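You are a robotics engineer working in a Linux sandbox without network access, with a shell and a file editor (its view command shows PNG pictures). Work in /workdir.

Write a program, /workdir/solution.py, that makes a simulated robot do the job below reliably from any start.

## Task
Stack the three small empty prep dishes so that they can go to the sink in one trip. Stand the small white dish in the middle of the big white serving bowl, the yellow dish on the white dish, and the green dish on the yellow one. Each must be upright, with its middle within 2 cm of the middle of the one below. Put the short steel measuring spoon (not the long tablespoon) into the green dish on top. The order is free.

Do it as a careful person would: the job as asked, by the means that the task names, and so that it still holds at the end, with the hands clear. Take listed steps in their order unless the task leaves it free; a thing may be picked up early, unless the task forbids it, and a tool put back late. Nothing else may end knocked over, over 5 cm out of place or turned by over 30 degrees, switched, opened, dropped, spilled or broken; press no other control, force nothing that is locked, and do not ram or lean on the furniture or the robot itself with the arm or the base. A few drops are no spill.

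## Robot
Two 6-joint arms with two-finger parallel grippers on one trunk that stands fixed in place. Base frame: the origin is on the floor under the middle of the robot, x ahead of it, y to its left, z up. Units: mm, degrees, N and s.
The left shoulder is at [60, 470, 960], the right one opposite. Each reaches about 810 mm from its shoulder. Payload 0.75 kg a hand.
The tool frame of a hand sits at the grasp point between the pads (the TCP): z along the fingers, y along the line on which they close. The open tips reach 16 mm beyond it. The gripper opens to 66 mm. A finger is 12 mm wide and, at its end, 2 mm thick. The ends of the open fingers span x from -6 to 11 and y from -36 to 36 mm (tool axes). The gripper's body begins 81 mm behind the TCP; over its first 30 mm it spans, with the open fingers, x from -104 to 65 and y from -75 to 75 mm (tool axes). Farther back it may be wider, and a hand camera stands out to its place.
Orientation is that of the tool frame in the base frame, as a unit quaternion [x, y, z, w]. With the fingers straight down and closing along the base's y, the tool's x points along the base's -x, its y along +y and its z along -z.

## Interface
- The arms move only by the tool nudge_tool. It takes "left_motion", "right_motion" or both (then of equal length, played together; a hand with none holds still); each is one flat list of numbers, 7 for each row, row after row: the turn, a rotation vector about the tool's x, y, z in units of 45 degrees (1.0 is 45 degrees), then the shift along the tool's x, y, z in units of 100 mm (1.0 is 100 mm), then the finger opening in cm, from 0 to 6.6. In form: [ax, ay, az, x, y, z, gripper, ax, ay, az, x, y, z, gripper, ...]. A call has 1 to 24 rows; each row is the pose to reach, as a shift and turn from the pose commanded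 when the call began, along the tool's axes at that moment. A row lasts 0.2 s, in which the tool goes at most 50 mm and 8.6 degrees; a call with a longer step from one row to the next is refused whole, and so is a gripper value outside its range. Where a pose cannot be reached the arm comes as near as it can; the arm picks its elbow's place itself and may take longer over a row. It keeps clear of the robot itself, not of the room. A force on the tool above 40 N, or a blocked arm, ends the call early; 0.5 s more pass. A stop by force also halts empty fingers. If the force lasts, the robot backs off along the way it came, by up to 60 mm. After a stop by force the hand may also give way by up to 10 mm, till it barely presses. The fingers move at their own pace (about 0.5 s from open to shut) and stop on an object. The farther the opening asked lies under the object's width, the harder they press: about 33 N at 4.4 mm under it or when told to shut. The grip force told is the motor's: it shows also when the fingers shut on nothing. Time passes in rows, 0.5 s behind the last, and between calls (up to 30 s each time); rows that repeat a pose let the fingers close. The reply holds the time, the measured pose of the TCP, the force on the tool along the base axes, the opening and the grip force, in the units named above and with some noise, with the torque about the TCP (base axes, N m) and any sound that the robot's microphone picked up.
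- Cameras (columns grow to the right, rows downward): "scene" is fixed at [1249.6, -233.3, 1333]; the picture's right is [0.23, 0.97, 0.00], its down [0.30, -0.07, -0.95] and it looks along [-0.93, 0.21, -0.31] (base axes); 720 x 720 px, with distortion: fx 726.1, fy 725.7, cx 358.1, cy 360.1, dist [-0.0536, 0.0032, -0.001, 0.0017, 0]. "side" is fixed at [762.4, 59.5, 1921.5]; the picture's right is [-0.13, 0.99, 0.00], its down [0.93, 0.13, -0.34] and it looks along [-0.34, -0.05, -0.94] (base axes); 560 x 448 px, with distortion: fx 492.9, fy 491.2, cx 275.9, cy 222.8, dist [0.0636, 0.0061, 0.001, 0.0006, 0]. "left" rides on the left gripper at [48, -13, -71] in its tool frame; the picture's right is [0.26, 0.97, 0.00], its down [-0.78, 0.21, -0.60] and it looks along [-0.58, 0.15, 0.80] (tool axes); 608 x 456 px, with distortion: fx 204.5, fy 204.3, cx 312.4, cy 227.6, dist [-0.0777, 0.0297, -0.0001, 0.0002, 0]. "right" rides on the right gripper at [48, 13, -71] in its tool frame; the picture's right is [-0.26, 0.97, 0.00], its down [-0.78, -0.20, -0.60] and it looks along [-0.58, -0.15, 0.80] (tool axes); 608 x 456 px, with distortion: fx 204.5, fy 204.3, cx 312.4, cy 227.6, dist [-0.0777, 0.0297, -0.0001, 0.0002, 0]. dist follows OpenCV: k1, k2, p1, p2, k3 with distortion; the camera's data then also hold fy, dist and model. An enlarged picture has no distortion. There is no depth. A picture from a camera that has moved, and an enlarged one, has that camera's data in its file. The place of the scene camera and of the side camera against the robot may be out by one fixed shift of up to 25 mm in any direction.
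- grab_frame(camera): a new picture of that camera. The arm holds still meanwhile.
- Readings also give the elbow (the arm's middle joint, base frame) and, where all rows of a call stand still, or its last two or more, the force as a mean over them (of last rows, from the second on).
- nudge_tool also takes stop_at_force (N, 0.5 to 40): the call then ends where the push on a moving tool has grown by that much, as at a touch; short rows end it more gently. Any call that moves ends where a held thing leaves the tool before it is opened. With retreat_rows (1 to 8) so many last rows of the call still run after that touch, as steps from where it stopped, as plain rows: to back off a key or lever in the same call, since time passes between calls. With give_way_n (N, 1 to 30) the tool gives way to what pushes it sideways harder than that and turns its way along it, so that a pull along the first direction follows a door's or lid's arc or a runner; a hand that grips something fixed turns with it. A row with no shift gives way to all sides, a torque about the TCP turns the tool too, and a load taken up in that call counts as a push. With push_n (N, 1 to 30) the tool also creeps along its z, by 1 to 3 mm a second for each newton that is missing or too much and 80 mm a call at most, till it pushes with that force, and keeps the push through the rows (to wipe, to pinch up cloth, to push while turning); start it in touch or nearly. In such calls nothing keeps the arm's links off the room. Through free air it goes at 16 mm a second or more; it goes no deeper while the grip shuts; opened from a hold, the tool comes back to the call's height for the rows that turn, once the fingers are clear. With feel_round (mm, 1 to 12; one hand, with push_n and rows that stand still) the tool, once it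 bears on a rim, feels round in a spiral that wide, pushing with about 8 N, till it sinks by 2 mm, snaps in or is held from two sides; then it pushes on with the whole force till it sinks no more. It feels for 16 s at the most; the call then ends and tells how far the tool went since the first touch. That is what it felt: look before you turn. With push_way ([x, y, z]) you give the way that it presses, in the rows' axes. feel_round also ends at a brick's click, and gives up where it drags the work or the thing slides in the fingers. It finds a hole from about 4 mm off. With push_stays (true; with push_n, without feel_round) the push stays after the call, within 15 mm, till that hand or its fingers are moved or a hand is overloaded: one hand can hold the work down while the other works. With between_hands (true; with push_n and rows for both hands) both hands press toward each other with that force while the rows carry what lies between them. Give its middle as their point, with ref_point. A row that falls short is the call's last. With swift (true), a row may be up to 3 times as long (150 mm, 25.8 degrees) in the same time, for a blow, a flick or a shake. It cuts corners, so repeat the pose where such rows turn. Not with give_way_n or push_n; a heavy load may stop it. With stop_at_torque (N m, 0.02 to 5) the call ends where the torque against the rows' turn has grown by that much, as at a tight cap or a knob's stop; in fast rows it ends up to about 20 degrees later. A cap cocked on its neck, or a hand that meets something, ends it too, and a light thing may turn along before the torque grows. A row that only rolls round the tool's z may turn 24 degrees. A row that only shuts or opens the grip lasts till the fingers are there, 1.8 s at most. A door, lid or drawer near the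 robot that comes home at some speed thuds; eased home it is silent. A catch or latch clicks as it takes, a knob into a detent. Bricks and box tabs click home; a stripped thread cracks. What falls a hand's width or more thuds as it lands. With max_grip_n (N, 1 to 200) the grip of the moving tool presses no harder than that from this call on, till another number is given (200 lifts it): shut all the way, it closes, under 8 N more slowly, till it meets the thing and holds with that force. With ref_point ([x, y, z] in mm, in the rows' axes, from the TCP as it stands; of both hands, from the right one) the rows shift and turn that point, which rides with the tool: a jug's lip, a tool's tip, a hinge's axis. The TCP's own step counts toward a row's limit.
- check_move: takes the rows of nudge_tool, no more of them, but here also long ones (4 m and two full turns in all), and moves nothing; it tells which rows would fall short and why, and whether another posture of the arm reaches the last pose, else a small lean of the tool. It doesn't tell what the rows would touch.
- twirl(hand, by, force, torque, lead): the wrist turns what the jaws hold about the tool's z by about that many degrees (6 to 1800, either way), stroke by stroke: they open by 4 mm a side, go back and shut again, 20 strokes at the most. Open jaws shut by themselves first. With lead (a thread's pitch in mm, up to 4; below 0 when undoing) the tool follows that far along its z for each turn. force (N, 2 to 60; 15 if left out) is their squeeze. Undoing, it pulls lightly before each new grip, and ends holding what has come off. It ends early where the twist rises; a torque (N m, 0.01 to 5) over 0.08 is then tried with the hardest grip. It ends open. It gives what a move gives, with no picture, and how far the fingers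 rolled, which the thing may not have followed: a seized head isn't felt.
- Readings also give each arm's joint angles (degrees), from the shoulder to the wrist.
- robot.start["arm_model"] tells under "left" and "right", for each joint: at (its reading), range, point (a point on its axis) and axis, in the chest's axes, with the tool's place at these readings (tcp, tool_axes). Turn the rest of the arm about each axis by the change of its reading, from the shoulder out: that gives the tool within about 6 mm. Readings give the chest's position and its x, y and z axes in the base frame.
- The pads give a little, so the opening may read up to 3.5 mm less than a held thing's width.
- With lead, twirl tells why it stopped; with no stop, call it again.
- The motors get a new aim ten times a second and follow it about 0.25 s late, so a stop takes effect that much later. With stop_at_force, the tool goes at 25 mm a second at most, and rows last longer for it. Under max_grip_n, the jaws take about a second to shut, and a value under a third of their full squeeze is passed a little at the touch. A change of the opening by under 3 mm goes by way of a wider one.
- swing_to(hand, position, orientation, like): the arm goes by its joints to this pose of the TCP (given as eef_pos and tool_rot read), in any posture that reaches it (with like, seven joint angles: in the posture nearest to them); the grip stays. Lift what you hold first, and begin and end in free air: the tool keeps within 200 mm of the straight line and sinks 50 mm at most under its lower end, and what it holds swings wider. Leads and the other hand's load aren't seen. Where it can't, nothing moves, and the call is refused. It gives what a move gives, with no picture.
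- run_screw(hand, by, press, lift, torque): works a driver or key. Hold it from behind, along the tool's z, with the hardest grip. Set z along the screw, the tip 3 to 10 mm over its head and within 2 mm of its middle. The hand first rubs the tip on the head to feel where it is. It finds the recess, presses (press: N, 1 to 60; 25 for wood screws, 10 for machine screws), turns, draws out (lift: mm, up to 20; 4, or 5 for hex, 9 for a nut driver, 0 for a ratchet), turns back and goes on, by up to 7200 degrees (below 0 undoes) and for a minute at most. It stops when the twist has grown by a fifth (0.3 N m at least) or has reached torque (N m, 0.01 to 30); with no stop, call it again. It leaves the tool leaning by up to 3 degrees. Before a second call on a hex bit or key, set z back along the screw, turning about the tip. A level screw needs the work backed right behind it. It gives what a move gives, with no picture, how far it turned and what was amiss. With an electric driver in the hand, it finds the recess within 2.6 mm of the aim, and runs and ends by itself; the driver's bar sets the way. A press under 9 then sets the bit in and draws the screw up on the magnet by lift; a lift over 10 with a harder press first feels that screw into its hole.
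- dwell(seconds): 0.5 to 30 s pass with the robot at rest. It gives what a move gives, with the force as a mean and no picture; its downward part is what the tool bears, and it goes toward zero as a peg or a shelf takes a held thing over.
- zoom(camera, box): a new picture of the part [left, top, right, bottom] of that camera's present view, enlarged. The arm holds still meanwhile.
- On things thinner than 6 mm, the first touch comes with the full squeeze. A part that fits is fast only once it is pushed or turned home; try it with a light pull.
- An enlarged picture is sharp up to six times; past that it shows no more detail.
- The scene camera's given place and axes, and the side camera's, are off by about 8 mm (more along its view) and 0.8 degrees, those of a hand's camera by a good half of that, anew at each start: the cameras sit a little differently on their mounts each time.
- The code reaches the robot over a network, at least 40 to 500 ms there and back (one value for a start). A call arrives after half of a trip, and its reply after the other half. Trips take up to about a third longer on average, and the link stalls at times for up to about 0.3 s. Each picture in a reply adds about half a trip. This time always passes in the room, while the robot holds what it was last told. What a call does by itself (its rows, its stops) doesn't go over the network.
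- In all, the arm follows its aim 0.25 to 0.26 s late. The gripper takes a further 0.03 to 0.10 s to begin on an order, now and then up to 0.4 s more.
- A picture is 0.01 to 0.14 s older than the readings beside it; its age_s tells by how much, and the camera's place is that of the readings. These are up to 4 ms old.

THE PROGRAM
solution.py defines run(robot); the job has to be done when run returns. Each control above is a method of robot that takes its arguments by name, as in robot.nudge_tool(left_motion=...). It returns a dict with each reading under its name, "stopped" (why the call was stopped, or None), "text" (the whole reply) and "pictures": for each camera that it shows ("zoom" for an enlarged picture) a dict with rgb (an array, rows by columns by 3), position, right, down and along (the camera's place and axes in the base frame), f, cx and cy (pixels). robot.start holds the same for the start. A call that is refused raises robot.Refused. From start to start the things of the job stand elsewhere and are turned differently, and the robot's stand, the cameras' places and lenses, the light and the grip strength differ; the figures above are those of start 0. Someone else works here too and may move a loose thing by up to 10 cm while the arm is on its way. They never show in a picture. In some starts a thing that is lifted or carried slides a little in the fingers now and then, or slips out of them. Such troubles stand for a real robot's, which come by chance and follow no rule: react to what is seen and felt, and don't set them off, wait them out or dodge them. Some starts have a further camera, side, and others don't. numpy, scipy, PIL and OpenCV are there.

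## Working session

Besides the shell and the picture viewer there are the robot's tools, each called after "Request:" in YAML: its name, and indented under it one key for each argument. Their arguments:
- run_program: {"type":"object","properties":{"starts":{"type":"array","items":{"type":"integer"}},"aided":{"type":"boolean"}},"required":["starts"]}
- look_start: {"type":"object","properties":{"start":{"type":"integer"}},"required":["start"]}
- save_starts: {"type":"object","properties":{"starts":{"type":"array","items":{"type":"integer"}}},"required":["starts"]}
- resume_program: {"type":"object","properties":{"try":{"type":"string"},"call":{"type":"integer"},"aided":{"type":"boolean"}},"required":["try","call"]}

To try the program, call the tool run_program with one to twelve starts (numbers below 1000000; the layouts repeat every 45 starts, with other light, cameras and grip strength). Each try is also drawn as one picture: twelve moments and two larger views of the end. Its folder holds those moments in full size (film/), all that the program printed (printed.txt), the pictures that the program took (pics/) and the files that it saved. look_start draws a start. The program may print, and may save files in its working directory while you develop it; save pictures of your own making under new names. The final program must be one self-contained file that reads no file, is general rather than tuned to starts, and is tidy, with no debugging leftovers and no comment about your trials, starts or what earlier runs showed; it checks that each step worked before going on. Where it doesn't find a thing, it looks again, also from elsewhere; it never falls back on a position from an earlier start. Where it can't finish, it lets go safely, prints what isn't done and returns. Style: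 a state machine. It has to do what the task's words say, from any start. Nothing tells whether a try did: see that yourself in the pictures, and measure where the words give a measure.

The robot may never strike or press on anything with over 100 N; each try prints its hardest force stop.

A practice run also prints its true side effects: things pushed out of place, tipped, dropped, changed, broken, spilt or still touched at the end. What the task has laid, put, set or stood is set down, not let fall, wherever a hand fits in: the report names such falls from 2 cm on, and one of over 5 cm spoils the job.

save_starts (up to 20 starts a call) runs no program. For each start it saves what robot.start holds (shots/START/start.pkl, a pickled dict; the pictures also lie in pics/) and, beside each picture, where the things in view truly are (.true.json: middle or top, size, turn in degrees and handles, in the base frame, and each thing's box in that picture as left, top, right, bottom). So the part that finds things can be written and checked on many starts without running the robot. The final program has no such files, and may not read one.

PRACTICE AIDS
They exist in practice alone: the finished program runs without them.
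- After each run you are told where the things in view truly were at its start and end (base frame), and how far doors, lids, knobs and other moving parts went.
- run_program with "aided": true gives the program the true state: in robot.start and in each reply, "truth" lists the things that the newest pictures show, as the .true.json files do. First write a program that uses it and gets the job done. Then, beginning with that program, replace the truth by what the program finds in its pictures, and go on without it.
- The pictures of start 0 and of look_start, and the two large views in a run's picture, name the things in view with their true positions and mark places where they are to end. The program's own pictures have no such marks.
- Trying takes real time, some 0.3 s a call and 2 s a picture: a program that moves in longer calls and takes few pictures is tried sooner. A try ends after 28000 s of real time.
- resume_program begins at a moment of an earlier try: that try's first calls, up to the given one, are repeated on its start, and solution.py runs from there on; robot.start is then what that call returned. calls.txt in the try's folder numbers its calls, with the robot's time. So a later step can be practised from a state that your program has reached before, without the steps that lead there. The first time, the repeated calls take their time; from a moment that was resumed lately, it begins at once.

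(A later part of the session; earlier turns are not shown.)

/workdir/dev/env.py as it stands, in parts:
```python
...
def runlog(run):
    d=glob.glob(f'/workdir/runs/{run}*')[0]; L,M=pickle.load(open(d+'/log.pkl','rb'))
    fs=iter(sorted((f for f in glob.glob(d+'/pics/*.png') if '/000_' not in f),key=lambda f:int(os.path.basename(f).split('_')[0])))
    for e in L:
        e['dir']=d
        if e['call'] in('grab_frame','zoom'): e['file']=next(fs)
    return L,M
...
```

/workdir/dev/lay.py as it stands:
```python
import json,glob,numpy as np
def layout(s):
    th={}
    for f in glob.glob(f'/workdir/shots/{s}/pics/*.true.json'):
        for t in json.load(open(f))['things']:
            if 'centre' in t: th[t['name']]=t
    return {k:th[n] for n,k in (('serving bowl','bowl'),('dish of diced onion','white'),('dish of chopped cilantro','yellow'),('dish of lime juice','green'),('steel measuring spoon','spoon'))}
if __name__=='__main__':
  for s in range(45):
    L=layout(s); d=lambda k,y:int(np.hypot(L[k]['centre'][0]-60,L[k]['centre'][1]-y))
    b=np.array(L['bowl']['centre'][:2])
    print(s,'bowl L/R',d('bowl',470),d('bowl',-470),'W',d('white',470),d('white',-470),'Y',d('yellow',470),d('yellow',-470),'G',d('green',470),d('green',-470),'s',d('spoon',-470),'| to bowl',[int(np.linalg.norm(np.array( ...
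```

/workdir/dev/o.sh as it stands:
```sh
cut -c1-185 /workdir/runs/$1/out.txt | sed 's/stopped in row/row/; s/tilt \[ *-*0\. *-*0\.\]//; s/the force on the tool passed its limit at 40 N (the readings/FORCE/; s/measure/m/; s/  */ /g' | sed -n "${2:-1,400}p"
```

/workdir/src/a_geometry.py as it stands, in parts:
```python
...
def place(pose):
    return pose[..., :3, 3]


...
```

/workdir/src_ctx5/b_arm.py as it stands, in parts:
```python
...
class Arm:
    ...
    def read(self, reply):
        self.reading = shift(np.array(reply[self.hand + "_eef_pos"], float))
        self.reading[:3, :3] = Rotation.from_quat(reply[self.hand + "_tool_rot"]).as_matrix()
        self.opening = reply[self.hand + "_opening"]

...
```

Request:
run_program:
  starts: [91,97,112,96,100,108]
  aided: true

```text
start 91: the program ran to its end; ended at 449 s after 208 calls; force stops 0; side effects: none; picture: runs/015_start91/film.png
truly, at the start (base frame, mm): dish of diced onion middle [313.0, 249.0, 933.0], turned 34.0 degrees; serving bowl top [454.0, -13.0, 918.0], turned 71.0 degrees; dish of chopped cilantro middle [445.0, 227.0, 933.0], turned 98.0 degrees; dish of lime juice middle [501.0, -251.0, 933.0], turned -83.0 degrees; steel measuring spoon middle [324.0, -299.0, 919.0], turned 180.0 degrees; serving bowl middle [454.0, -13.0, 960.0], turned 71.0 degrees; potato masher middle [560.0, 360.0, 940.0], turned -90.0 degrees
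truly, at the end (base frame, mm): dish of diced onion middle [448.0, -15.0, 941.0], turned 12.0 degrees; serving bowl top [454.0, -13.0, 918.0], turned 71.0 degrees; dish of chopped cilantro middle [440.0, -10.0, 987.0], turned 103.0 degrees; dish of lime juice middle [435.0, -7.0, 1033.0], turned -67.0 degrees; steel measuring spoon middle [445.0, 24.0, 1047.0], turned -119.0 degrees; potato masher middle [560.0, 360.0, 940.0], turned -90.0 degrees
truly, parts that move: second worktop cupboard drawer slides from 0 (shut) to 340 (open) mm: 0 at the start, 0 to 0 on the way, 0 at the end; third worktop cupboard drawer slides from 0 (shut) to 340 (open) mm: 0 at the start, 0 to 0 on the way, 0 at the end
CARRY: stopped in row 9 (left hand): the held thing left the tool; the commanded pose is now the measured one
CARRY: stopped in row 9 (left hand): the held thing left the tool; the commanded pose is now the measured one
CARRY: stopped in row 8 (right hand): the held thing left the tool; the commanded pose is now the measured one
The dishes are stacked and the spoon is in the green one.

start 97: the program ran to its end; ended at 100 s after 30 calls; force stops 0; side effects: none; picture: runs/015_start97/film.png
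truly, at the start (base frame, mm): dish of diced onion middle [585.0, 335.0, 933.0], turned -61.0 degrees; serving bowl top [591.0, -24.0, 918.0], turned 177.0 degrees; dish of chopped cilantro middle [619.0, 195.0, 933.0], turned -68.0 degrees; dish of lime juice middle [724.0, -255.0, 933.0], turned -109.0 degrees; steel measuring spoon middle [600.0, -349.0, 919.0], turned -100.0 degrees; kitchen scale tare button middle [464.0, 875.0, 929.0], slid to -0.0 (shut 0.0, open 2.0); serving bowl middle [591.0, -24.0, 960.0], turned 177.0 degrees
truly, at the end (base frame, mm): dish of diced onion middle [585.0, 335.0, 933.0], turned -61.0 degrees; serving bowl top [568.0, -19.0, 918.0], turned 176.0 degrees; dish of chopped cilantro middle [619.0, 195.0, 933.0], turned -68.0 degrees; dish of lime juice middle [724.0, -255.0, 933.0], turned -109.0 degrees; steel measuring spoon middle [600.0, -349.0, 919.0], turned -100.0 degrees
truly, parts that move: kitchen scale tare button slides from 0 (shut) to 2 (open) mm: -0 at the start, -0 to -0 on the way, -0 at the end; second worktop cupboard drawer slides from 0 (shut) to 340 (open) mm: 0 at the start, 0 to 0 on the way, 0 at the end; third worktop cupboard drawer slides from 0 (shut) to 340 (open) mm: 0 at the start, 0 to 0 on the way, 0 at the end
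No way is free to bring the white to its place.
Not in place: white, yellow, green, spoon

start 112: the program ran to its end; ended at 423 s after 186 calls; force stops 0; side effects: none; picture: runs/015_start112/film.png
truly, at the start (base frame, mm): dish of diced onion middle [418.0, 254.0, 933.0], turned -102.0 degrees; serving bowl top [591.0, 13.0, 918.0], turned -90.0 degrees; dish of chopped cilantro middle [605.0, 209.0, 933.0], turned 98.0 degrees; dish of lime juice middle [486.0, -208.0, 933.0], turned 139.0 degrees; steel measuring spoon middle [347.0, -302.0, 919.0], turned 78.0 degrees; serving bowl middle [591.0, 13.0, 960.0], turned -90.0 degrees
truly, at the end (base frame, mm): dish of diced onion middle [568.0, 25.0, 941.0], turned -111.0 degrees; serving bowl top [567.0, 24.0, 918.0], turned -85.0 degrees; dish of chopped cilantro middle [559.0, 35.0, 987.0], turned 99.0 degrees; dish of lime juice middle [554.0, 40.0, 1033.0], turned -128.0 degrees; steel measuring spoon middle [574.0, 60.0, 1046.0], turned -139.0 degrees
The dishes are stacked and the spoon is in the green one.

start 96: the program ran to its end; ended at 305 s after 144 calls; force stops 0; side effects: none; picture: runs/015_start96/film.png
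truly, at the start (base frame, mm): dish of diced onion middle [404.0, 300.0, 933.0], turned 138.0 degrees; serving bowl top [506.0, -72.0, 918.0], turned -108.0 degrees; dish of chopped cilantro middle [532.0, 163.0, 933.0], turned 166.0 degrees; dish of lime juice middle [562.0, -303.0, 933.0], turned -60.0 degrees; steel measuring spoon middle [426.0, -301.0, 919.0], turned 33.0 degrees; serving bowl middle [506.0, -72.0, 960.0], turned -108.0 degrees
truly, at the end (base frame, mm): dish of diced onion middle [479.0, -51.0, 941.0], turned 130.0 degrees; serving bowl top [489.0, -62.0, 918.0], turned -114.0 degrees; dish of chopped cilantro middle [475.0, -47.0, 987.0], turned 166.0 degrees; dish of lime juice middle [472.0, -42.0, 1033.0], turned -44.0 degrees; steel measuring spoon middle [495.0, -27.0, 1047.0], turned -151.0 degrees
The dishes are stacked and the spoon is in the green one.

start 100: the program ran to its end; ended at 88 s after 31 calls; force stops 0; side effects: none; picture: runs/015_start100/film.png
truly, at the start (base frame, mm): dish of diced onion middle [449.0, 272.0, 933.0], turned 51.0 degrees; serving bowl top [535.0, -50.0, 918.0], turned -90.0 degrees; dish of chopped cilantro middle [732.0, 145.0, 933.0], turned -81.0 degrees; dish of lime juice middle [693.0, -267.0, 933.0], turned 168.0 degrees; steel measuring spoon middle [432.0, -283.0, 919.0], turned 106.0 degrees; serving bowl middle [535.0, -50.0, 960.0], turned -90.0 degrees
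truly, at the end (base frame, mm): dish of diced onion middle [449.0, 272.0, 933.0], turned 51.0 degrees; serving bowl top [517.0, -57.0, 918.0], turned -99.0 degrees; dish of chopped cilantro middle [732.0, 145.0, 933.0], turned -81.0 degrees; dish of lime juice middle [693.0, -267.0, 933.0], turned 168.0 degrees; steel measuring spoon middle [432.0, -283.0, 919.0], turned 106.0 degrees
truly, parts that move: second worktop cupboard drawer slides from 0 (shut) to 340 (open) mm: 0 at the start, 0 to 0 on the way, 0 at the end; third worktop cupboard drawer slides from 0 (shut) to 340 (open) mm: 0 at the start, 0 to 0 on the way, 0 at the end
No way is free to bring the white to its place.
Not in place: white, yellow, green, spoon

start 108: the program ran to its end; ended at 319 s after 139 calls; force stops 0; side effects: none; picture: runs/015_start108/film.png
truly, at the start (base frame, mm): dish of diced onion middle [520.0, 392.0, 933.0], turned 51.0 degrees; serving bowl top [547.0, 57.0, 918.0], turned -89.0 degrees; dish of chopped cilantro middle [652.0, 263.0, 933.0], turned 69.0 degrees; dish of lime juice middle [662.0, -170.0, 933.0], turned 51.0 degrees; steel measuring spoon middle [525.0, -305.0, 919.0], turned 19.0 degrees; serving bowl middle [547.0, 57.0, 960.0], turned -89.0 degrees
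truly, at the end (base frame, mm): dish of diced onion middle [521.0, 59.0, 941.0], turned 39.0 degrees; serving bowl top [520.0, 58.0, 918.0], turned -82.0 degrees; dish of chopped cilantro middle [517.0, 65.0, 987.0], turned 51.0 degrees; dish of lime juice middle [525.0, 77.0, 1033.0], turned 41.0 degrees; steel measuring spoon middle [559.0, 70.0, 1047.0], turned 173.0 degrees
truly, parts that move: second worktop cupboard drawer slides from 0 (shut) to 340 (open) mm: 0 at the start, 0 to 0 on the way, 0 at the end; third worktop cupboard drawer slides from 0 (shut) to 340 (open) mm: 0 at the start, 0 to 0 on the way, 0 at the end; fourth worktop cupboard drawer slides from 0 (shut) to 340 (open) mm: 0 at the start, 0 to 0 on the way, 0 at the end
The dishes are stacked and the spoon is in the green one.
```

```bash
cd /workdir; export OMP_NUM_THREADS=1; cat > /tmp/c.py <<'E'
exec(open('/workdir/dev/env.py').read())
for s in (97,100,96,112,108):
    L,M=runlog('015_start%d'%s); print(s)
    for e in L:
        if e['state']=='PULL_BOWL' and e['call']=='nudge_tool':
            h=e['hand']; r=e['r']; rows=np.array(e['kw'][h+'_motion']).reshape(-1,7)
            if r[h+'_opening']<20 or rows[-1,6]==3.0: print('  ',e['n'],h[0],r[h+'_eef_pos'],r[h+'_contact_force'],r[h+'_opening'],rows[-1,3:6]*100,e['T']['bowl']['centre'],e['T']['bowl']['yaw'],e['T']['bowl']['tilt'])
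    for m in M:
        if m['state']=='PULL_BOWL' and m['touch']: print('   want',place(m['want'])-place(m['p0']),'got',place(m['pose'])-place(m['p0']))
E
python /tmp/c.py; for s in 91 112 96 108; do echo == $s; sh dev/o.sh 015_start$s | grep -E "support|SET_DOWN|TEXT|MISS|RECOVER" | cut -c1-140; done
```

```text
97
   20 r [480.0, -74.7, 1009.2] [-7.6, -8.3, -0.1] 3.1 [ 0. -0.  0.] [589.0, -25.0, 961.0] 177.0 1
   21 r [455.6, -64.8, 1008.6] [21.9, 18.0, 8.2] 3.1 [-30.1  16.9 -25.7] [567.0, -19.0, 961.0] 176.0 1
   22 r [448.1, -58.9, 1007.4] [16.5, 17.1, 5.5] 30.2 [0. 0. 0.] [568.0, -19.0, 960.0] 176.0 0
   23 r [439.6, -67.7, 1039.5] [12.9, 15.0, 2.1] 30.2 [  5.6   2.5 -36.7] [568.0, -19.0, 960.0] 176.0 0
   24 r [433.1, -74.7, 1055.1] [8.6, 8.6, -0.9] 30.2 [  3.5   3.4 -18.4] [568.0, -19.0, 960.0] 176.0 0
   want [-34.4  16.1   2. ] got [-24.4   9.9  -0.6]
100
   21 r [420.2, -80.4, 1007.7] [-0.3, 1.3, 4.6] 3.2 [0. 0. 0.] [538.0, -60.0, 961.0] -96.0 1
   22 r [396.1, -70.9, 1006.2] [18.6, 16.5, 6.7] 3.2 [-22.1  29.3 -21.4] [515.0, -57.0, 962.0] -99.0 2
   23 r [396.0, -70.5, 1006.2] [2.6, 5.5, 2.7] 30.1 [ 0. -0.  0.] [517.0, -57.0, 960.0] -99.0 0
   24 r [383.9, -68.2, 1031.0] [0.5, 1.0, -6.8] 30.1 [  4.   -5.1 -33.4] [517.0, -57.0, 960.0] -99.0 0
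   25 r [377.0, -78.6, 1057.5] [7.8, 10.3, -1.3] 30.1 [  9.8   3.1 -24.7] [517.0, -57.0, 960.0] -99.0 0
   want [-34.4  16.1   0.6] got [-24.1   9.5  -1.5]
96
   19 r [380.9, -58.4, 1009.9] [-4.9, -8.6, -0.1] 4.1 [ 0. -0.  0.] [506.0, -73.0, 960.0] -109.0 0
   20 r [363.1, -35.1, 1009.1] [-7.0, -19.9, -4.1] 3.5 [-31.3  24.   -8.8] [488.0, -61.0, 961.0] -114.0 1
   21 r [357.0, -30.5, 1009.0] [-8.4, -17.4, -4.8] 29.5 [0. 0. 0.] [489.0, -62.0, 960.0] -114.0 0
   22 r [349.1, -42.9, 1039.1] [-1.1, -2.7, -11.0] 29.5 [ 16.   -5.7 -52.5] [489.0, -62.0, 960.0] -114.0 0
   23 r [344.7, -50.7, 1056.8] [2.5, 3.1, -6.0] 29.5 [  8.1  -0.2 -17.3] [489.0, -62.0, 960.0] -114.0 0
   want [-24.4  29.1   2.4] got [-17.8  23.3  -0.8]
112
   21 l [484.2, 71.4, 1014.4] [-6.4, 4.8, -6.1] 3.5 [-0.  0. -0.] [593.0, 16.0, 960.0] -87.0 0
   22 l [452.4, 75.6, 1012.3] [23.9, -22.0, 7.5] 3.2 [-23.1 -33.1  -6.2] [566.0, 25.0, 962.0] -85.0 2
   23 l [447.6, 72.5, 1012.2] [9.7, -8.9, -1.0] 30.2 [-0. -0.  0.] [567.0, 24.0, 960.0] -84.0 0
   24 l [437.6, 82.1, 1041.6] [-1.0, 1.4, -9.4] 30.2 [  2.4  -0.5 -36.4] [567.0, 24.0, 960.0] -84.0 0
   25 l [431.4, 88.5, 1059.7] [0.8, -1.4, -9.5] 30.2 [  1.9  -3.2 -20.2] [567.0, 24.0, 960.0] -84.0 0
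   want [-38.  -0.   7.] got [-31.8   4.2  -2.1]
108
   15 l [424.5, 81.6, 1009.1] [2.3, -1.4, 5.7] 3.9 [-0.  0. -0.] [546.0, 60.0, 961.0] -87.0 1
   16 l [396.2, 70.0, 1008.9] [19.9, -19.5, 4.8] 3.5 [-21.8 -27.2 -28.7] [519.0, 58.0, 961.0] -82.0 1
   17 l [390.5, 65.7, 1009.0] [6.4, -8.3, -2.9] 30.4 [0. 0. 0.] [520.0, 58.0, 960.0] -82.0 0
   18 l [389.2, 65.7, 1038.5] [-12.8, 18.8, -7.9] 30.4 [ -2.6   5.5 -10.7] [520.0, 58.0, 960.0] -82.0 0
   19 l [383.9, 73.6, 1055.6] [2.9, -3.6, -6.8] 30.4 [  9.9  -0.3 -39.9] [520.0, 58.0, 960.0] -82.0 0
   want [-34.4 -16.1   3.4] got [-28.3 -11.6  -0.2]
== 91
6 find green MISS 
21 TEXT row 9 (left hand): the held thing left the tool; the commanded pose is now the [331.4, 285.7, 1090.6] [0.2, 0.3, -1.1] []
24 t59 RECOVER white left -> INSPECT open 30.0 [336.0, 319.0, 933.0] tilt 0
31 m white MISS 
33 m white MISS 
47 TEXT row 9 (left hand): the held thing left the tool; the commanded pose is now the [431.5, 388.4, 1084.2] [3.7, -1.9, 4.4] []
50 t113 RECOVER white left -> INSPECT open 30.0 [455.0, 412.0, 933.0] tilt 0
67 t151 CARRY white left -> SET_DOWN open 5.7 [420.0, 65.0, 1044.0] tilt 4
70 support bowl True change [-0. -0.5 -0.2] rel [-4.3 -1.5 -1.1]
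72 support bowl True change [0. 0. 0.] rel [-6. -2.6 -0.5]
78 t174 SET_DOWN white left -> INSPECT open 29.7 [448.0, -15.0, 941.0] tilt 0
95 t207 CARRY yellow left -> SET_DOWN open 4.1 [374.0, 62.0, 1052.0] tilt 6
98 support white True change [-1.6 -1.8 1.2] rel [-4.2 -1. -1.4]
100 support white True change [ 0.3 -0.1 0.4] rel [-3.7 -1.2 -1.9]
106 t232 SET_DOWN yellow left -> INSPECT open 30.1 [440.0, -10.0, 987.0] tilt 0
138 TEXT row 8 (right hand): the held thing left the tool; the commanded pose is now the [518.9, -293.0, 1054.6] [5.9, 0.8, 5.9] []
141 t305 RECOVER green right -> INSPECT open 30.0 [501.0, -260.0, 933.0] tilt 0
158 t343 CARRY green right -> SET_DOWN open 4.6 [332.0, 7.0, 1097.0] tilt 1
160 support yellow True change [-0.5 1.6 -2.4] rel [ 2.2 -2.1 -0.5]
162 support yellow True change [-0.7 1.3 0.7] rel [ 2. -0.9 0.3]
168 t363 SET_DOWN green right -> INSPECT open 29.5 [435.0, -7.0, 1033.0] tilt 0
176 m spoon MISS 
178 m spoon MISS 
185 m spoon MISS 
189 TEXT row 7 (right hand): the force on the tool changed by as much as was asked; the [348.0, -301.8, 926.6] [-0.8, -1.9, -1.3] []
195 t420 CARRY spoon right -> SET_DOWN open 6.9 [382.0, -58.0, 1143.0] tilt 49
197 support green True change [ 0.9 3.9 -1.1] rel [-2.6 2.6 5.3]
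199 support green True change [ 0.3 0.3 -0.3] rel [-2.3 3.2 4.2]
205 t438 SET_DOWN spoon right -> INSPECT open 21.8 [445.0, 24.0, 1047.0] tilt 24
== 112
3 find bowl MISS 
3 find yellow MISS 
7 find bowl MISS 
34 m white MISS 
50 t119 CARRY white left -> SET_DOWN open 5.8 [494.0, 58.0, 1047.0] tilt 2
53 support bowl True change [0.5 0.4 0.8] rel [ 0.7 -0.6 -0.6]
55 support bowl True change [-0. -0.2 -0.4] rel [ 0.3 -0.3 -0.7]
61 t143 SET_DOWN white left -> INSPECT open 29.9 [569.0, 24.0, 941.0] tilt 0
80 t177 CARRY yellow left -> SET_DOWN open 5.8 [483.0, 32.0, 1059.0] tilt 2
82 support white True change [ 2.1 1.7 -0.7] rel [-0.6 0.4 -0.8]
84 support white True change [-0.4 -0.1 0.5] rel [-1.3 0.9 -0.2]
90 t198 SET_DOWN yellow left -> INSPECT open 29.9 [563.0, 30.0, 987.0] tilt 0
110 t243 CARRY green right -> SET_DOWN open 4.9 [406.0, 71.0, 1094.0] tilt 15
112 support yellow True change [ 5.1 -4.4 -1. ] rel [12.8 9.3 -3.5]
114 support yellow True change [-0.3 -0.7 0. ] rel [12.9 8.9 -3.8]
119 t264 SET_DOWN green right -> INSPECT open 29.6 [576.0, 46.0, 1033.0] tilt 0
142 t313 CARRY green left -> SET_DOWN open 6.7 [488.0, 106.0, 1109.0] tilt 1
144 support yellow True change [-5.2 2.6 -0.4] rel [-0. 0.3 1.2]
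146 support yellow True change [-0.2 0.3 -0.1] rel [ 1.1 -1.2 0.2]
152 t334 SET_DOWN green left -> INSPECT open 30.2 [554.0, 40.0, 1033.0] tilt 0
166 TEXT row 12 (right hand): the force on the tool changed by as much as was asked; the [330.4, -323.2, 926.6] [-3.2, -2.4, -3.4] []
173 t384 CARRY spoon right -> SET_DOWN open 9.0 [415.0, -20.0, 1145.0] tilt 58
175 support green True change [ 4.3 -0.3 2.1] rel [-4. -3.1 -1.9]
177 support green True change [ 1.6 -1.5 1. ] rel [-3.2 -4.8 -2.4]
183 t412 SET_DOWN spoon right -> INSPECT open 22.0 [574.0, 60.0, 1046.0] tilt 23
== 96
2 find white MISS 
6 find bowl MISS 
6 find green MISS 
41 t94 CARRY white left -> SET_DOWN open 4.5 [401.0, 18.0, 1047.0] tilt 3
44 support bowl True change [0. 0. 0.] rel [-0.8 -4.1 2.7]
46 support bowl True change [-0.1 0.2 -1.2] rel [-1. -3.2 0.8]
52 t116 SET_DOWN white left -> INSPECT open 30.5 [479.0, -51.0, 941.0] tilt 0
72 t162 CARRY yellow left -> SET_DOWN open 5.9 [303.0, -23.0, 1122.0] tilt 2
74 support white True change [-1.6 5.7 -6.7] rel [ 3.7 -2.6 -4. ]
76 support white True change [-1.6 0.4 0.7] rel [ 0.4 -1.3 -3.5]
82 t181 SET_DOWN yellow left -> INSPECT open 30.5 [475.0, -47.0, 987.0] tilt 0
101 t221 CARRY green right -> SET_DOWN open 5.5 [365.0, -26.0, 1104.0] tilt 3
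103 support yellow True change [ 1.4 -4.9 -2. ] rel [ 3.3 -0.7 -3.4]
105 support yellow True change [-1.1 0.6 0.4] rel [ 2.1 -0.3 -2.8]
111 t236 SET_DOWN green right -> INSPECT open 30.4 [472.0, -42.0, 1033.0] tilt 0
124 TEXT row 11 (right hand): the force on the tool changed by as much as was asked; the [399.1, -309.5, 926.7] [-0.8, 0.2, -0.6] []
131 t280 CARRY spoon right -> SET_DOWN open 7.8 [373.0, -95.0, 1141.0] tilt 48
133 support green True change [ 2.2 -1.9 0.4] rel [-8.2 -2.5 0.8]
135 support green True change [ 0.5 -0.2 -0.2] rel [-7.6 -2.7 -0. ]
141 t295 SET_DOWN spoon right -> INSPECT open 21.8 [495.0, -27.0, 1047.0] tilt 25
== 108
2 find bowl MISS 
2 find yellow MISS 
6 find green MISS 
36 t87 CARRY white left -> SET_DOWN open 4.4 [480.0, 96.0, 1048.0] tilt 2
39 support bowl True change [ 0. -0. 0.] rel [ 3. 0.4 -5.2]
41 support bowl True change [0. 0. 0.] rel [ 2.8 1.3 -0.7]
47 t110 SET_DOWN white left -> INSPECT open 30.1 [522.0, 59.0, 941.0] tilt 0
64 t142 CARRY yellow left -> SET_DOWN open 6.0 [363.0, 53.0, 1121.0] tilt 3
66 support white True change [ 1.7 -6.8 0.8] rel [ 0.6 1. -1.2]
68 support white True change [-0.3 -0.1 0.4] rel [ 0.2 0.9 -0.1]
74 t160 SET_DOWN yellow left -> INSPECT open 29.7 [518.0, 64.0, 987.0] tilt 0
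94 t203 CARRY green right -> SET_DOWN open 8.5 [354.0, 82.0, 1098.0] tilt 3
96 support yellow True change [ 1.2 -0.5 -5.6] rel [ 1.6 0.4 -1.1]
98 support yellow True change [-0.3 0.2 0.4] rel [ 2.1 1. -0.9]
103 t224 SET_DOWN green right -> INSPECT open 30.4 [525.0, 77.0, 1033.0] tilt 0
116 TEXT row 7 (right hand): the force on the tool changed by as much as was asked; the [491.7, -310.9, 929.2] [-3.9, -1.8, -0.4] []
124 t277 CARRY spoon right -> SET_DOWN open 9.0 [399.0, -2.0, 1133.0] tilt 68
126 support green True change [-2.7 0.3 -1.6] rel [ -1.8 -6.9 -16.5]
128 support green True change [-0.5 0.5 -0.3] rel [ -1.2 -6. -16.7]
134 t301 SET_DOWN spoon right -> INSPECT open 22.3 [559.0, 70.0, 1047.0] tilt 24
```

```bash
cd /workdir; ls; wc -l src/*.py; cat dev/build.sh; cat src/a_geometry.py src/b_arm.py
```

```text
dev
pics
runs
shots
solution.py
src
src_ctx2
src_ctx5
start0
  111 src/a_geometry.py
  214 src/b_arm.py
  199 src/c_plan.py
  200 src/d_vision.py
  211 src/e_search.py
  551 src/f_job.py
 1486 total
cd /workdir; cat src/[a-f]_*.py > solution.py
if [ "$1" = dev ]; then cat dev/hook.py >> solution.py; [ -n "$2" ] && cat dev/$2.py >> solution.py; fi
python -c "import solution"
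"""Stack the white, yellow and green dish in the serving bowl and put the measuring spoon on top.

Lengths are in mm and poses are 4 x 4 matrices in the base frame. The frame of a dish or of the bowl
sits in the middle of its rim with z up; that of the spoon sits under its middle, x toward its head.
"""
from contextlib import suppress
from copy import copy
from dataclasses import dataclass
from enum import Enum, auto
from itertools import cycle, islice, product

import cv2
import numpy as np
from scipy.spatial import cKDTree
from scipy.spatial.transform import Rotation

# ------------------------------------------------------------------------------------------ things

COUNTER = 910.0
DISHES = ("white", "yellow", "green")
ORDER = DISHES + ("spoon",)
SUPPORT = dict(zip(ORDER, ("bowl",) + DISHES))
DISH_HEIGHT, DISH_RADIUS, DISH_WALL, DISH_DEPTH = 46.0, 44.5, 42.0, 39.0
BOWL_HEIGHT, BOWL_RADIUS, BOWL_DEPTH = 100.0, 125.0, 92.0
SEAT = {"bowl": DISH_HEIGHT - BOWL_DEPTH, **dict.fromkeys(DISHES, DISH_HEIGHT)}  # of a dish's rim over its support's
# The spoon's head: middle and half axes. Along its handle: x, height, half width.
SPOON_HEAD, SPOON_HEAD_AXES = np.array([44.5, 0.0, 7.0]), np.array([18.0, 15.0, 6.0])
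SPOON_HANDLE = np.array([[-62, 1.5, 3], [-52, 3.5, 5.5], [-35, 8, 4.8], [-20, 12.5, 3.8], [3, 17.5, 2.7], [15, 16, 2.8], [27, 10.5, 4]])
# Radius and height of the middle of the wall.
BOWL_SECTION = np.array([[122.5, -3], [117.5, -25], [109.5, -45], [98, -62], [82, -77], [65, -89], [48, -95], [0, -95]])
DISH_SECTION = np.array([[42, -3], [40, -43], [0, -43]])

# ---------------------------------------------------------------------------------------- geometry

AHEAD, LEFT, UP = np.eye(3)
FLAT = np.array([1.0, 1.0, 0.0])


def norm(v):
    return np.linalg.norm(v, axis=-1)


def unit(v):
    return v / np.maximum(norm(v), 1e-9)[..., None]


def shift(v):
    pose = np.tile(np.eye(4), np.shape(v)[:-1] + (1, 1))
    pose[..., :3, 3] = v
    return pose


def spin(vector):
    """The turn by a rotation vector in radians."""
    pose = shift(np.zeros(np.shape(vector)))
    pose[..., :3, :3] = Rotation.from_rotvec(vector).as_matrix()
    return pose


def turn(axis, degrees):
    return spin(np.multiply.outer(np.radians(degrees), axis))


def place(pose):
    return pose[..., :3, 3]


def apply(pose, points):
    return points @ np.swapaxes(pose[..., :3, :3], -1, -2) + pose[..., None, :3, 3]


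def relative(base, pose):
    return np.linalg.inv(base) @ pose


def twist(start, end):
    """The shift and the rotation vector, in base axes, that lead from one pose to another."""
    return np.r_[place(end) - place(start), Rotation.from_matrix(end[:3, :3] @ start[:3, :3].T).as_rotvec()]


def moved(pose, step):
    """The pose shifted and turned about its own origin by a twist."""
    result = spin(step[..., 3:]) @ pose
    result[..., :3, 3] = place(pose) + step[..., :3]
    return result


def lean(pose):
    """Degrees by which a thing is off upright."""
    return np.degrees(np.arccos(np.clip(pose[2, 2], -1, 1)))


def righting(pose):
    """The rotation vector that stands a thing upright."""
    return unit(np.cross(pose[:3, 2], UP)) * np.radians(lean(pose))


def apart(a, b):
    """Level distance of two poses."""
    return norm((place(a) - place(b)) * FLAT)


def along_handle(x):
    """Points on the middle line of the spoon's handle."""
    return np.stack([x, 0 * x, np.interp(x, *SPOON_HANDLE.T[:2])], -1)


def bearing(v):
    return np.degrees(np.arctan2(v[..., 1], v[..., 0]))


# --------------------------------------------------------------------------------------------- arm

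HANDS = ("left", "right")
SIDE = {"left": 1, "right": -1}
SHOULDER = {hand: np.array([60.0, 470.0 * SIDE[hand], 960.0]) for hand in HANDS}
UPPER_ARM, FOREARM, HAND_LENGTH = np.array([60.0, 0.0, 300.0]), 300.0, 199.7
FINGERTIP = np.array([3.5, 0.0, 16.0])
# From shoulder to wrist. Beyond TAUT, friction reads as a large force if shoulder and elbow turn against each other.
TAUT, STRETCH = 555.0, 594.0
JOINT_AXES = np.array([UP, LEFT, LEFT, UP, LEFT, UP])
JOINT_RANGE = np.radians([[-170, -98, 14, -168, 15, -172], [170, 67, 172, 168, 121, 172]])
WIDE_OPEN = 66.0


def wrist_for(hand, pose):
    return place(pose) - HAND_LENGTH * pose[..., :3, 2] - SHOULDER[hand]


def joints_for(hand, pose):
    """Joint angles, elbow up, for one tool pose or many."""
    w = wrist_for(hand, pose)
    upper, kink = norm(UPPER_ARM), np.arctan2(UPPER_ARM[0], UPPER_ARM[2])
    bend = np.arccos(np.clip((norm(w) ** 2 - upper ** 2 - FOREARM ** 2) / (2 * upper * FOREARM), -1, 1))
    yaw = np.arctan2(w[..., 1], w[..., 0])
    pitch = np.arctan2(norm(w * FLAT), w[..., 2]) - np.arctan2(FOREARM * np.sin(bend), upper + FOREARM * np.cos(bend))
    m = turn(LEFT, -np.degrees(pitch + bend)) @ turn(UP, -np.degrees(yaw)) @ pose
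    return np.stack([yaw, pitch - kink, bend + kink, np.arctan2(m[..., 1, 2], m[..., 0, 2]),
                     np.arccos(np.clip(m[..., 2, 2], -1, 1)), np.arctan2(m[..., 2, 1], -m[..., 2, 0])], -1)


def pose_for(hand, joints):
    """The tool pose at these joint angles, and its Jacobian."""
    pose, frames = shift(SHOULDER[hand]), []
    links = np.array([0 * UP, UPPER_ARM, FOREARM * UP, 0 * UP, 0 * UP, HAND_LENGTH * UP])
    for rotation, link in zip(spin(JOINT_AXES * joints[:, None]), shift(links)):
        frames.append(pose)
        pose = pose @ rotation @ link
    axes = np.array([frame[:3, :3] @ axis for frame, axis in zip(frames, JOINT_AXES)])
    return pose, np.vstack([np.cross(axes, place(pose) - place(np.array(frames))).T, axes.T])


class Stopped(Exception):
    """The robot ended a move early."""


class Arm:
    """One arm, steered by its measured pose.

    Friction leaves each joint behind its command by some slack, to the side it came from. The command
    leads by that slack and by a steady offset; a Kalman filter learns both from where the moves end.
    The reading in turn is off the true pose by a twist, which is learnt from things that stand upright.
    """

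    def __init__(self, robot, hand):
        self.robot, self.hand, self.shoulder = robot, hand, SHOULDER[hand]
        self.read(robot.start)
        self.command, self.jaws = self.reading, WIDE_OPEN
        slack = np.radians([0.12, 1.4, 0.55, 0.12, 0.25, 0.08])
        self.model = np.r_[np.zeros(6), slack]
        self.doubt = np.diag(np.r_[[6.0] * 3, [0.02] * 3, 0.3 * slack] ** 2)
        self.misreading, self.misgiving = np.zeros(6), np.diag([7, 0.05, 0.05]) ** 2

    def read(self, reply):
        self.reading = shift(np.array(reply[self.hand + "_eef_pos"], float))
        self.reading[:3, :3] = Rotation.from_quat(reply[self.hand + "_tool_rot"]).as_matrix()
        self.opening = reply[self.hand + "_opening"]

    @property
    def pose(self):
        return moved(self.reading, self.misreading)

    def calibrate(self, seen, level):
        """Learn from a thing that is upright at this level; gives the change to all that the hand sees."""
        before = self.pose
        x, y, _ = place(seen.pose) - place(before)
        effect = np.array([[1, y, -x], [0, 1, 0], [0, 0, 1]])
        noise = 6 * seen.doubt[2:5, 2:5] + np.diag([2.5, 0.015, 0.015]) ** 2
        gain = self.misgiving @ effect.T @ np.linalg.inv(effect @ self.misgiving @ effect.T + noise)
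        self.misreading[2:5] += gain @ np.r_[level - seen.pose[2, 3], righting(seen.pose)[:2]]
        self.misgiving -= gain @ effect @ self.misgiving
        return self.pose @ np.linalg.inv(before)

    # ---- reach

    def wrist(self, pose):
        return wrist_for(self.hand, moved(pose, -self.misreading))

    def joints(self, pose):
        return joints_for(self.hand, moved(pose, -self.misreading))

    def within_reach(self, pose, stretch=STRETCH):
        """The pose, drawn level toward the shoulder till the arm is stretched no farther than this."""
        w = self.wrist(pose)
        excess = norm(w * FLAT) - np.sqrt(np.maximum(stretch ** 2 - w[..., 2] ** 2, 0))
        return shift(-unit(w * FLAT) * np.maximum(excess, 0)[..., None]) @ pose

    def raised(self, pose, height):
        """The pose lifted straight up; a taut arm lifts it in an arc round the shoulder."""
        return self.within_reach(shift(np.multiply.outer(height, UP)) @ pose, np.clip(norm(self.wrist(pose)), TAUT, STRETCH))

    # ---- steering

    def burden(self, pose):
        """How the slack of each joint grows with the arm's overhang."""
        return np.r_[1, max(norm((place(pose) - self.shoulder) * FLAT) / 600, 0.6), 1, 1, 1, 1]

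    def send(self, poses, **options):
        """Command these poses, one a row."""
        for first in range(0, len(poses), 24):
            rows = []
            for pose in poses[first:first + 24]:
                step = twist(np.eye(4), relative(self.command, pose))
                rows += [*np.degrees(step[3:]) / 45, *step[:3] / 100, self.jaws / 10]
            reply = self.robot.nudge_tool(**{self.hand + "_motion": [float(value) for value in rows]}, **options)
            self.command = pose
            self.read(reply)
            if reply["stopped"] or "out of reach" in reply["text"] or norm(place(pose) - place(self.reading)) > 70:
                self.command = self.reading
                self.doubt[:6, :6] += np.diag(np.r_[[8.0] * 3, [0.02] * 3] ** 2)
                raise Stopped(reply["stopped"] or "the arm fell short")

    def follow(self, path, touching=False, **options):
        """Lead the joints through these angles. A move that may end in touch teaches nothing."""
        start = last = joints_for(self.hand, self.reading)
        gap, jacobian = twist(self.reading, self.command), pose_for(self.hand, start)[1]
        slack = self.model[6:] * self.burden(self.reading)
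        lead = np.clip(np.linalg.solve(jacobian, gap - self.model[:6]), -slack, slack)
        offset = twist(pose_for(self.hand, start + lead)[0], self.command)
        way, run, poses = np.zeros(6), np.zeros(6), [self.command]
        for joints in np.clip(path, *JOINT_RANGE):
            step = np.where(np.abs(joints - last) > np.radians(0.08), joints - last, 0)
            pose, urge = pose_for(self.hand, joints)[0], np.sign(step)
            if norm(wrist_for(self.hand, pose)) > TAUT + 2 and not urge[1:3].all():
                urge[1:3] = urge[1:3].sum()
            run = np.where(urge * way < 0, 0, run) + np.abs(step)
            way, last = np.where(urge, urge, way), last + step
            lead = np.where(urge, way * self.model[6:] * self.burden(pose), lead)
            before = poses[-1]
            step = twist(before, moved(pose_for(self.hand, joints + lead)[0], offset))
            count = int(max(norm(step[:3]) / 45, np.degrees(norm(step[3:])) / 8)) + 1
            poses += [moved(before, step * (i + 1) / count) for i in range(count)]
        self.send(poses[1:] + poses[-1:], **options)
        if not touching:
            went = joints_for(self.hand, self.reading) - start
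            self.learn(way * ((run > np.radians(0.5)) | (way * went > np.radians(0.15))), np.abs(went[:5]).max())

    def learn(self, way, distance):
        """Update offset and slack; a joint with no clear way may stand anywhere in its slack."""
        jacobian = pose_for(self.hand, joints_for(self.hand, self.reading))[1] * self.burden(self.reading)
        slack = self.model[6:]
        self.doubt += np.diag(np.r_[[0.5 + 12 * distance] * 3, [0.001 + 0.02 * distance] * 3,
                                    slack * (0.02 + 0.15 * distance)] ** 2)
        effect = np.hstack([np.eye(6), jacobian * way])
        noise = jacobian @ np.diag((slack * np.where(way, 0.12, 1.0)) ** 2) @ jacobian.T
        noise += np.diag(np.r_[[0.3] * 3, [0.001] * 3] ** 2)
        gain = self.doubt @ effect.T @ np.linalg.inv(effect @ self.doubt @ effect.T + noise)
        self.model += gain @ (twist(self.reading, self.command) - effect @ self.model)
        self.model[6:] = np.clip(self.model[6:], 0, np.radians(2.5))
        self.doubt -= gain @ effect @ self.doubt
        self.misgiving += min(distance, 0.5) * np.diag([4, 0.02, 0.02]) ** 2

    @staticmethod
    def paces(start, goal, pace):
        """The shares of the way that are done after each row, at so many mm a row."""
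        step = twist(start, goal)
        return np.linspace(0, 1, int(max(norm(step[:3]), 5 * np.degrees(norm(step[3:]))) / pace) + 2)[1:]

    def straight(self, start, goal, pace):
        return [self.joints(moved(start, twist(start, goal) * share)) for share in self.paces(start, goal, pace)]

    def leg(self, start, goal, pace):
        """Joint angles on a straight way; where the arm is taut, the one of shoulder and elbow that lifts goes first."""
        goal = self.within_reach(goal)
        if max(norm(self.wrist(start)), norm(self.wrist(goal))) < TAUT + 2:
            return self.straight(start, goal, pace)
        joints = self.joints(goal)
        joints[1:3] = np.minimum(joints, self.joints(start))[1:3]
        corner = shift(wrist_for(self.hand, pose_for(self.hand, joints)[0]) - self.wrist(goal)) @ goal
        return [self.joints(a) + (self.joints(b) - self.joints(a)) * share
                for a, b in ((start, corner), (corner, goal)) for share in self.paces(a, b, pace)]

    def line(self, *goals, pace=20.0, touching=False):
        self.follow(sum((self.leg(start, goal, pace) for start, goal in zip((self.pose,) + goals, goals)), []), touching)

    def feel(self, goal):
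        """Go slowly toward a goal, till the fingers touch something."""
        with suppress(Stopped):
            self.follow(self.straight(self.pose, goal, 2.0), touching=True, stop_at_force=4.0)

    def settle(self, goal, tolerance=2.0, pace=12.0):
        for _ in range(3):
            self.line(goal, pace=pace)
            if norm(place(goal) - place(self.pose)) < tolerance:
                break

    def swing(self, goal):
        """Go by the joints, which never winds the wrist up, and never dip under the lower end."""
        first, last = self.within_reach(self.pose, TAUT), self.within_reach(goal, TAUT)
        start, end = self.joints(first), self.joints(last)
        count = int(np.degrees(np.abs(end - start) * [1.5, 1.5, 1, 1, 1, 0.7]).max() / 3.5) + 2
        floor, path = min(first[2, 3], last[2, 3]), []
        for share in (1 - np.cos(np.pi * np.arange(1, count + 1) / count)) / 2:
            joints = start + (end - start) * share
            pose = moved(pose_for(self.hand, joints)[0], self.misreading)
            if pose[2, 3] < floor - 2:
                joints = self.joints(self.raised(pose, floor - pose[2, 3]))
            path.append(joints)
        self.follow(self.leg(self.pose, first, 25.0) + path + self.leg(last, goal, 25.0))

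    def grip(self, opening):
        self.jaws = opening
        self.send([self.command] * 4)
```

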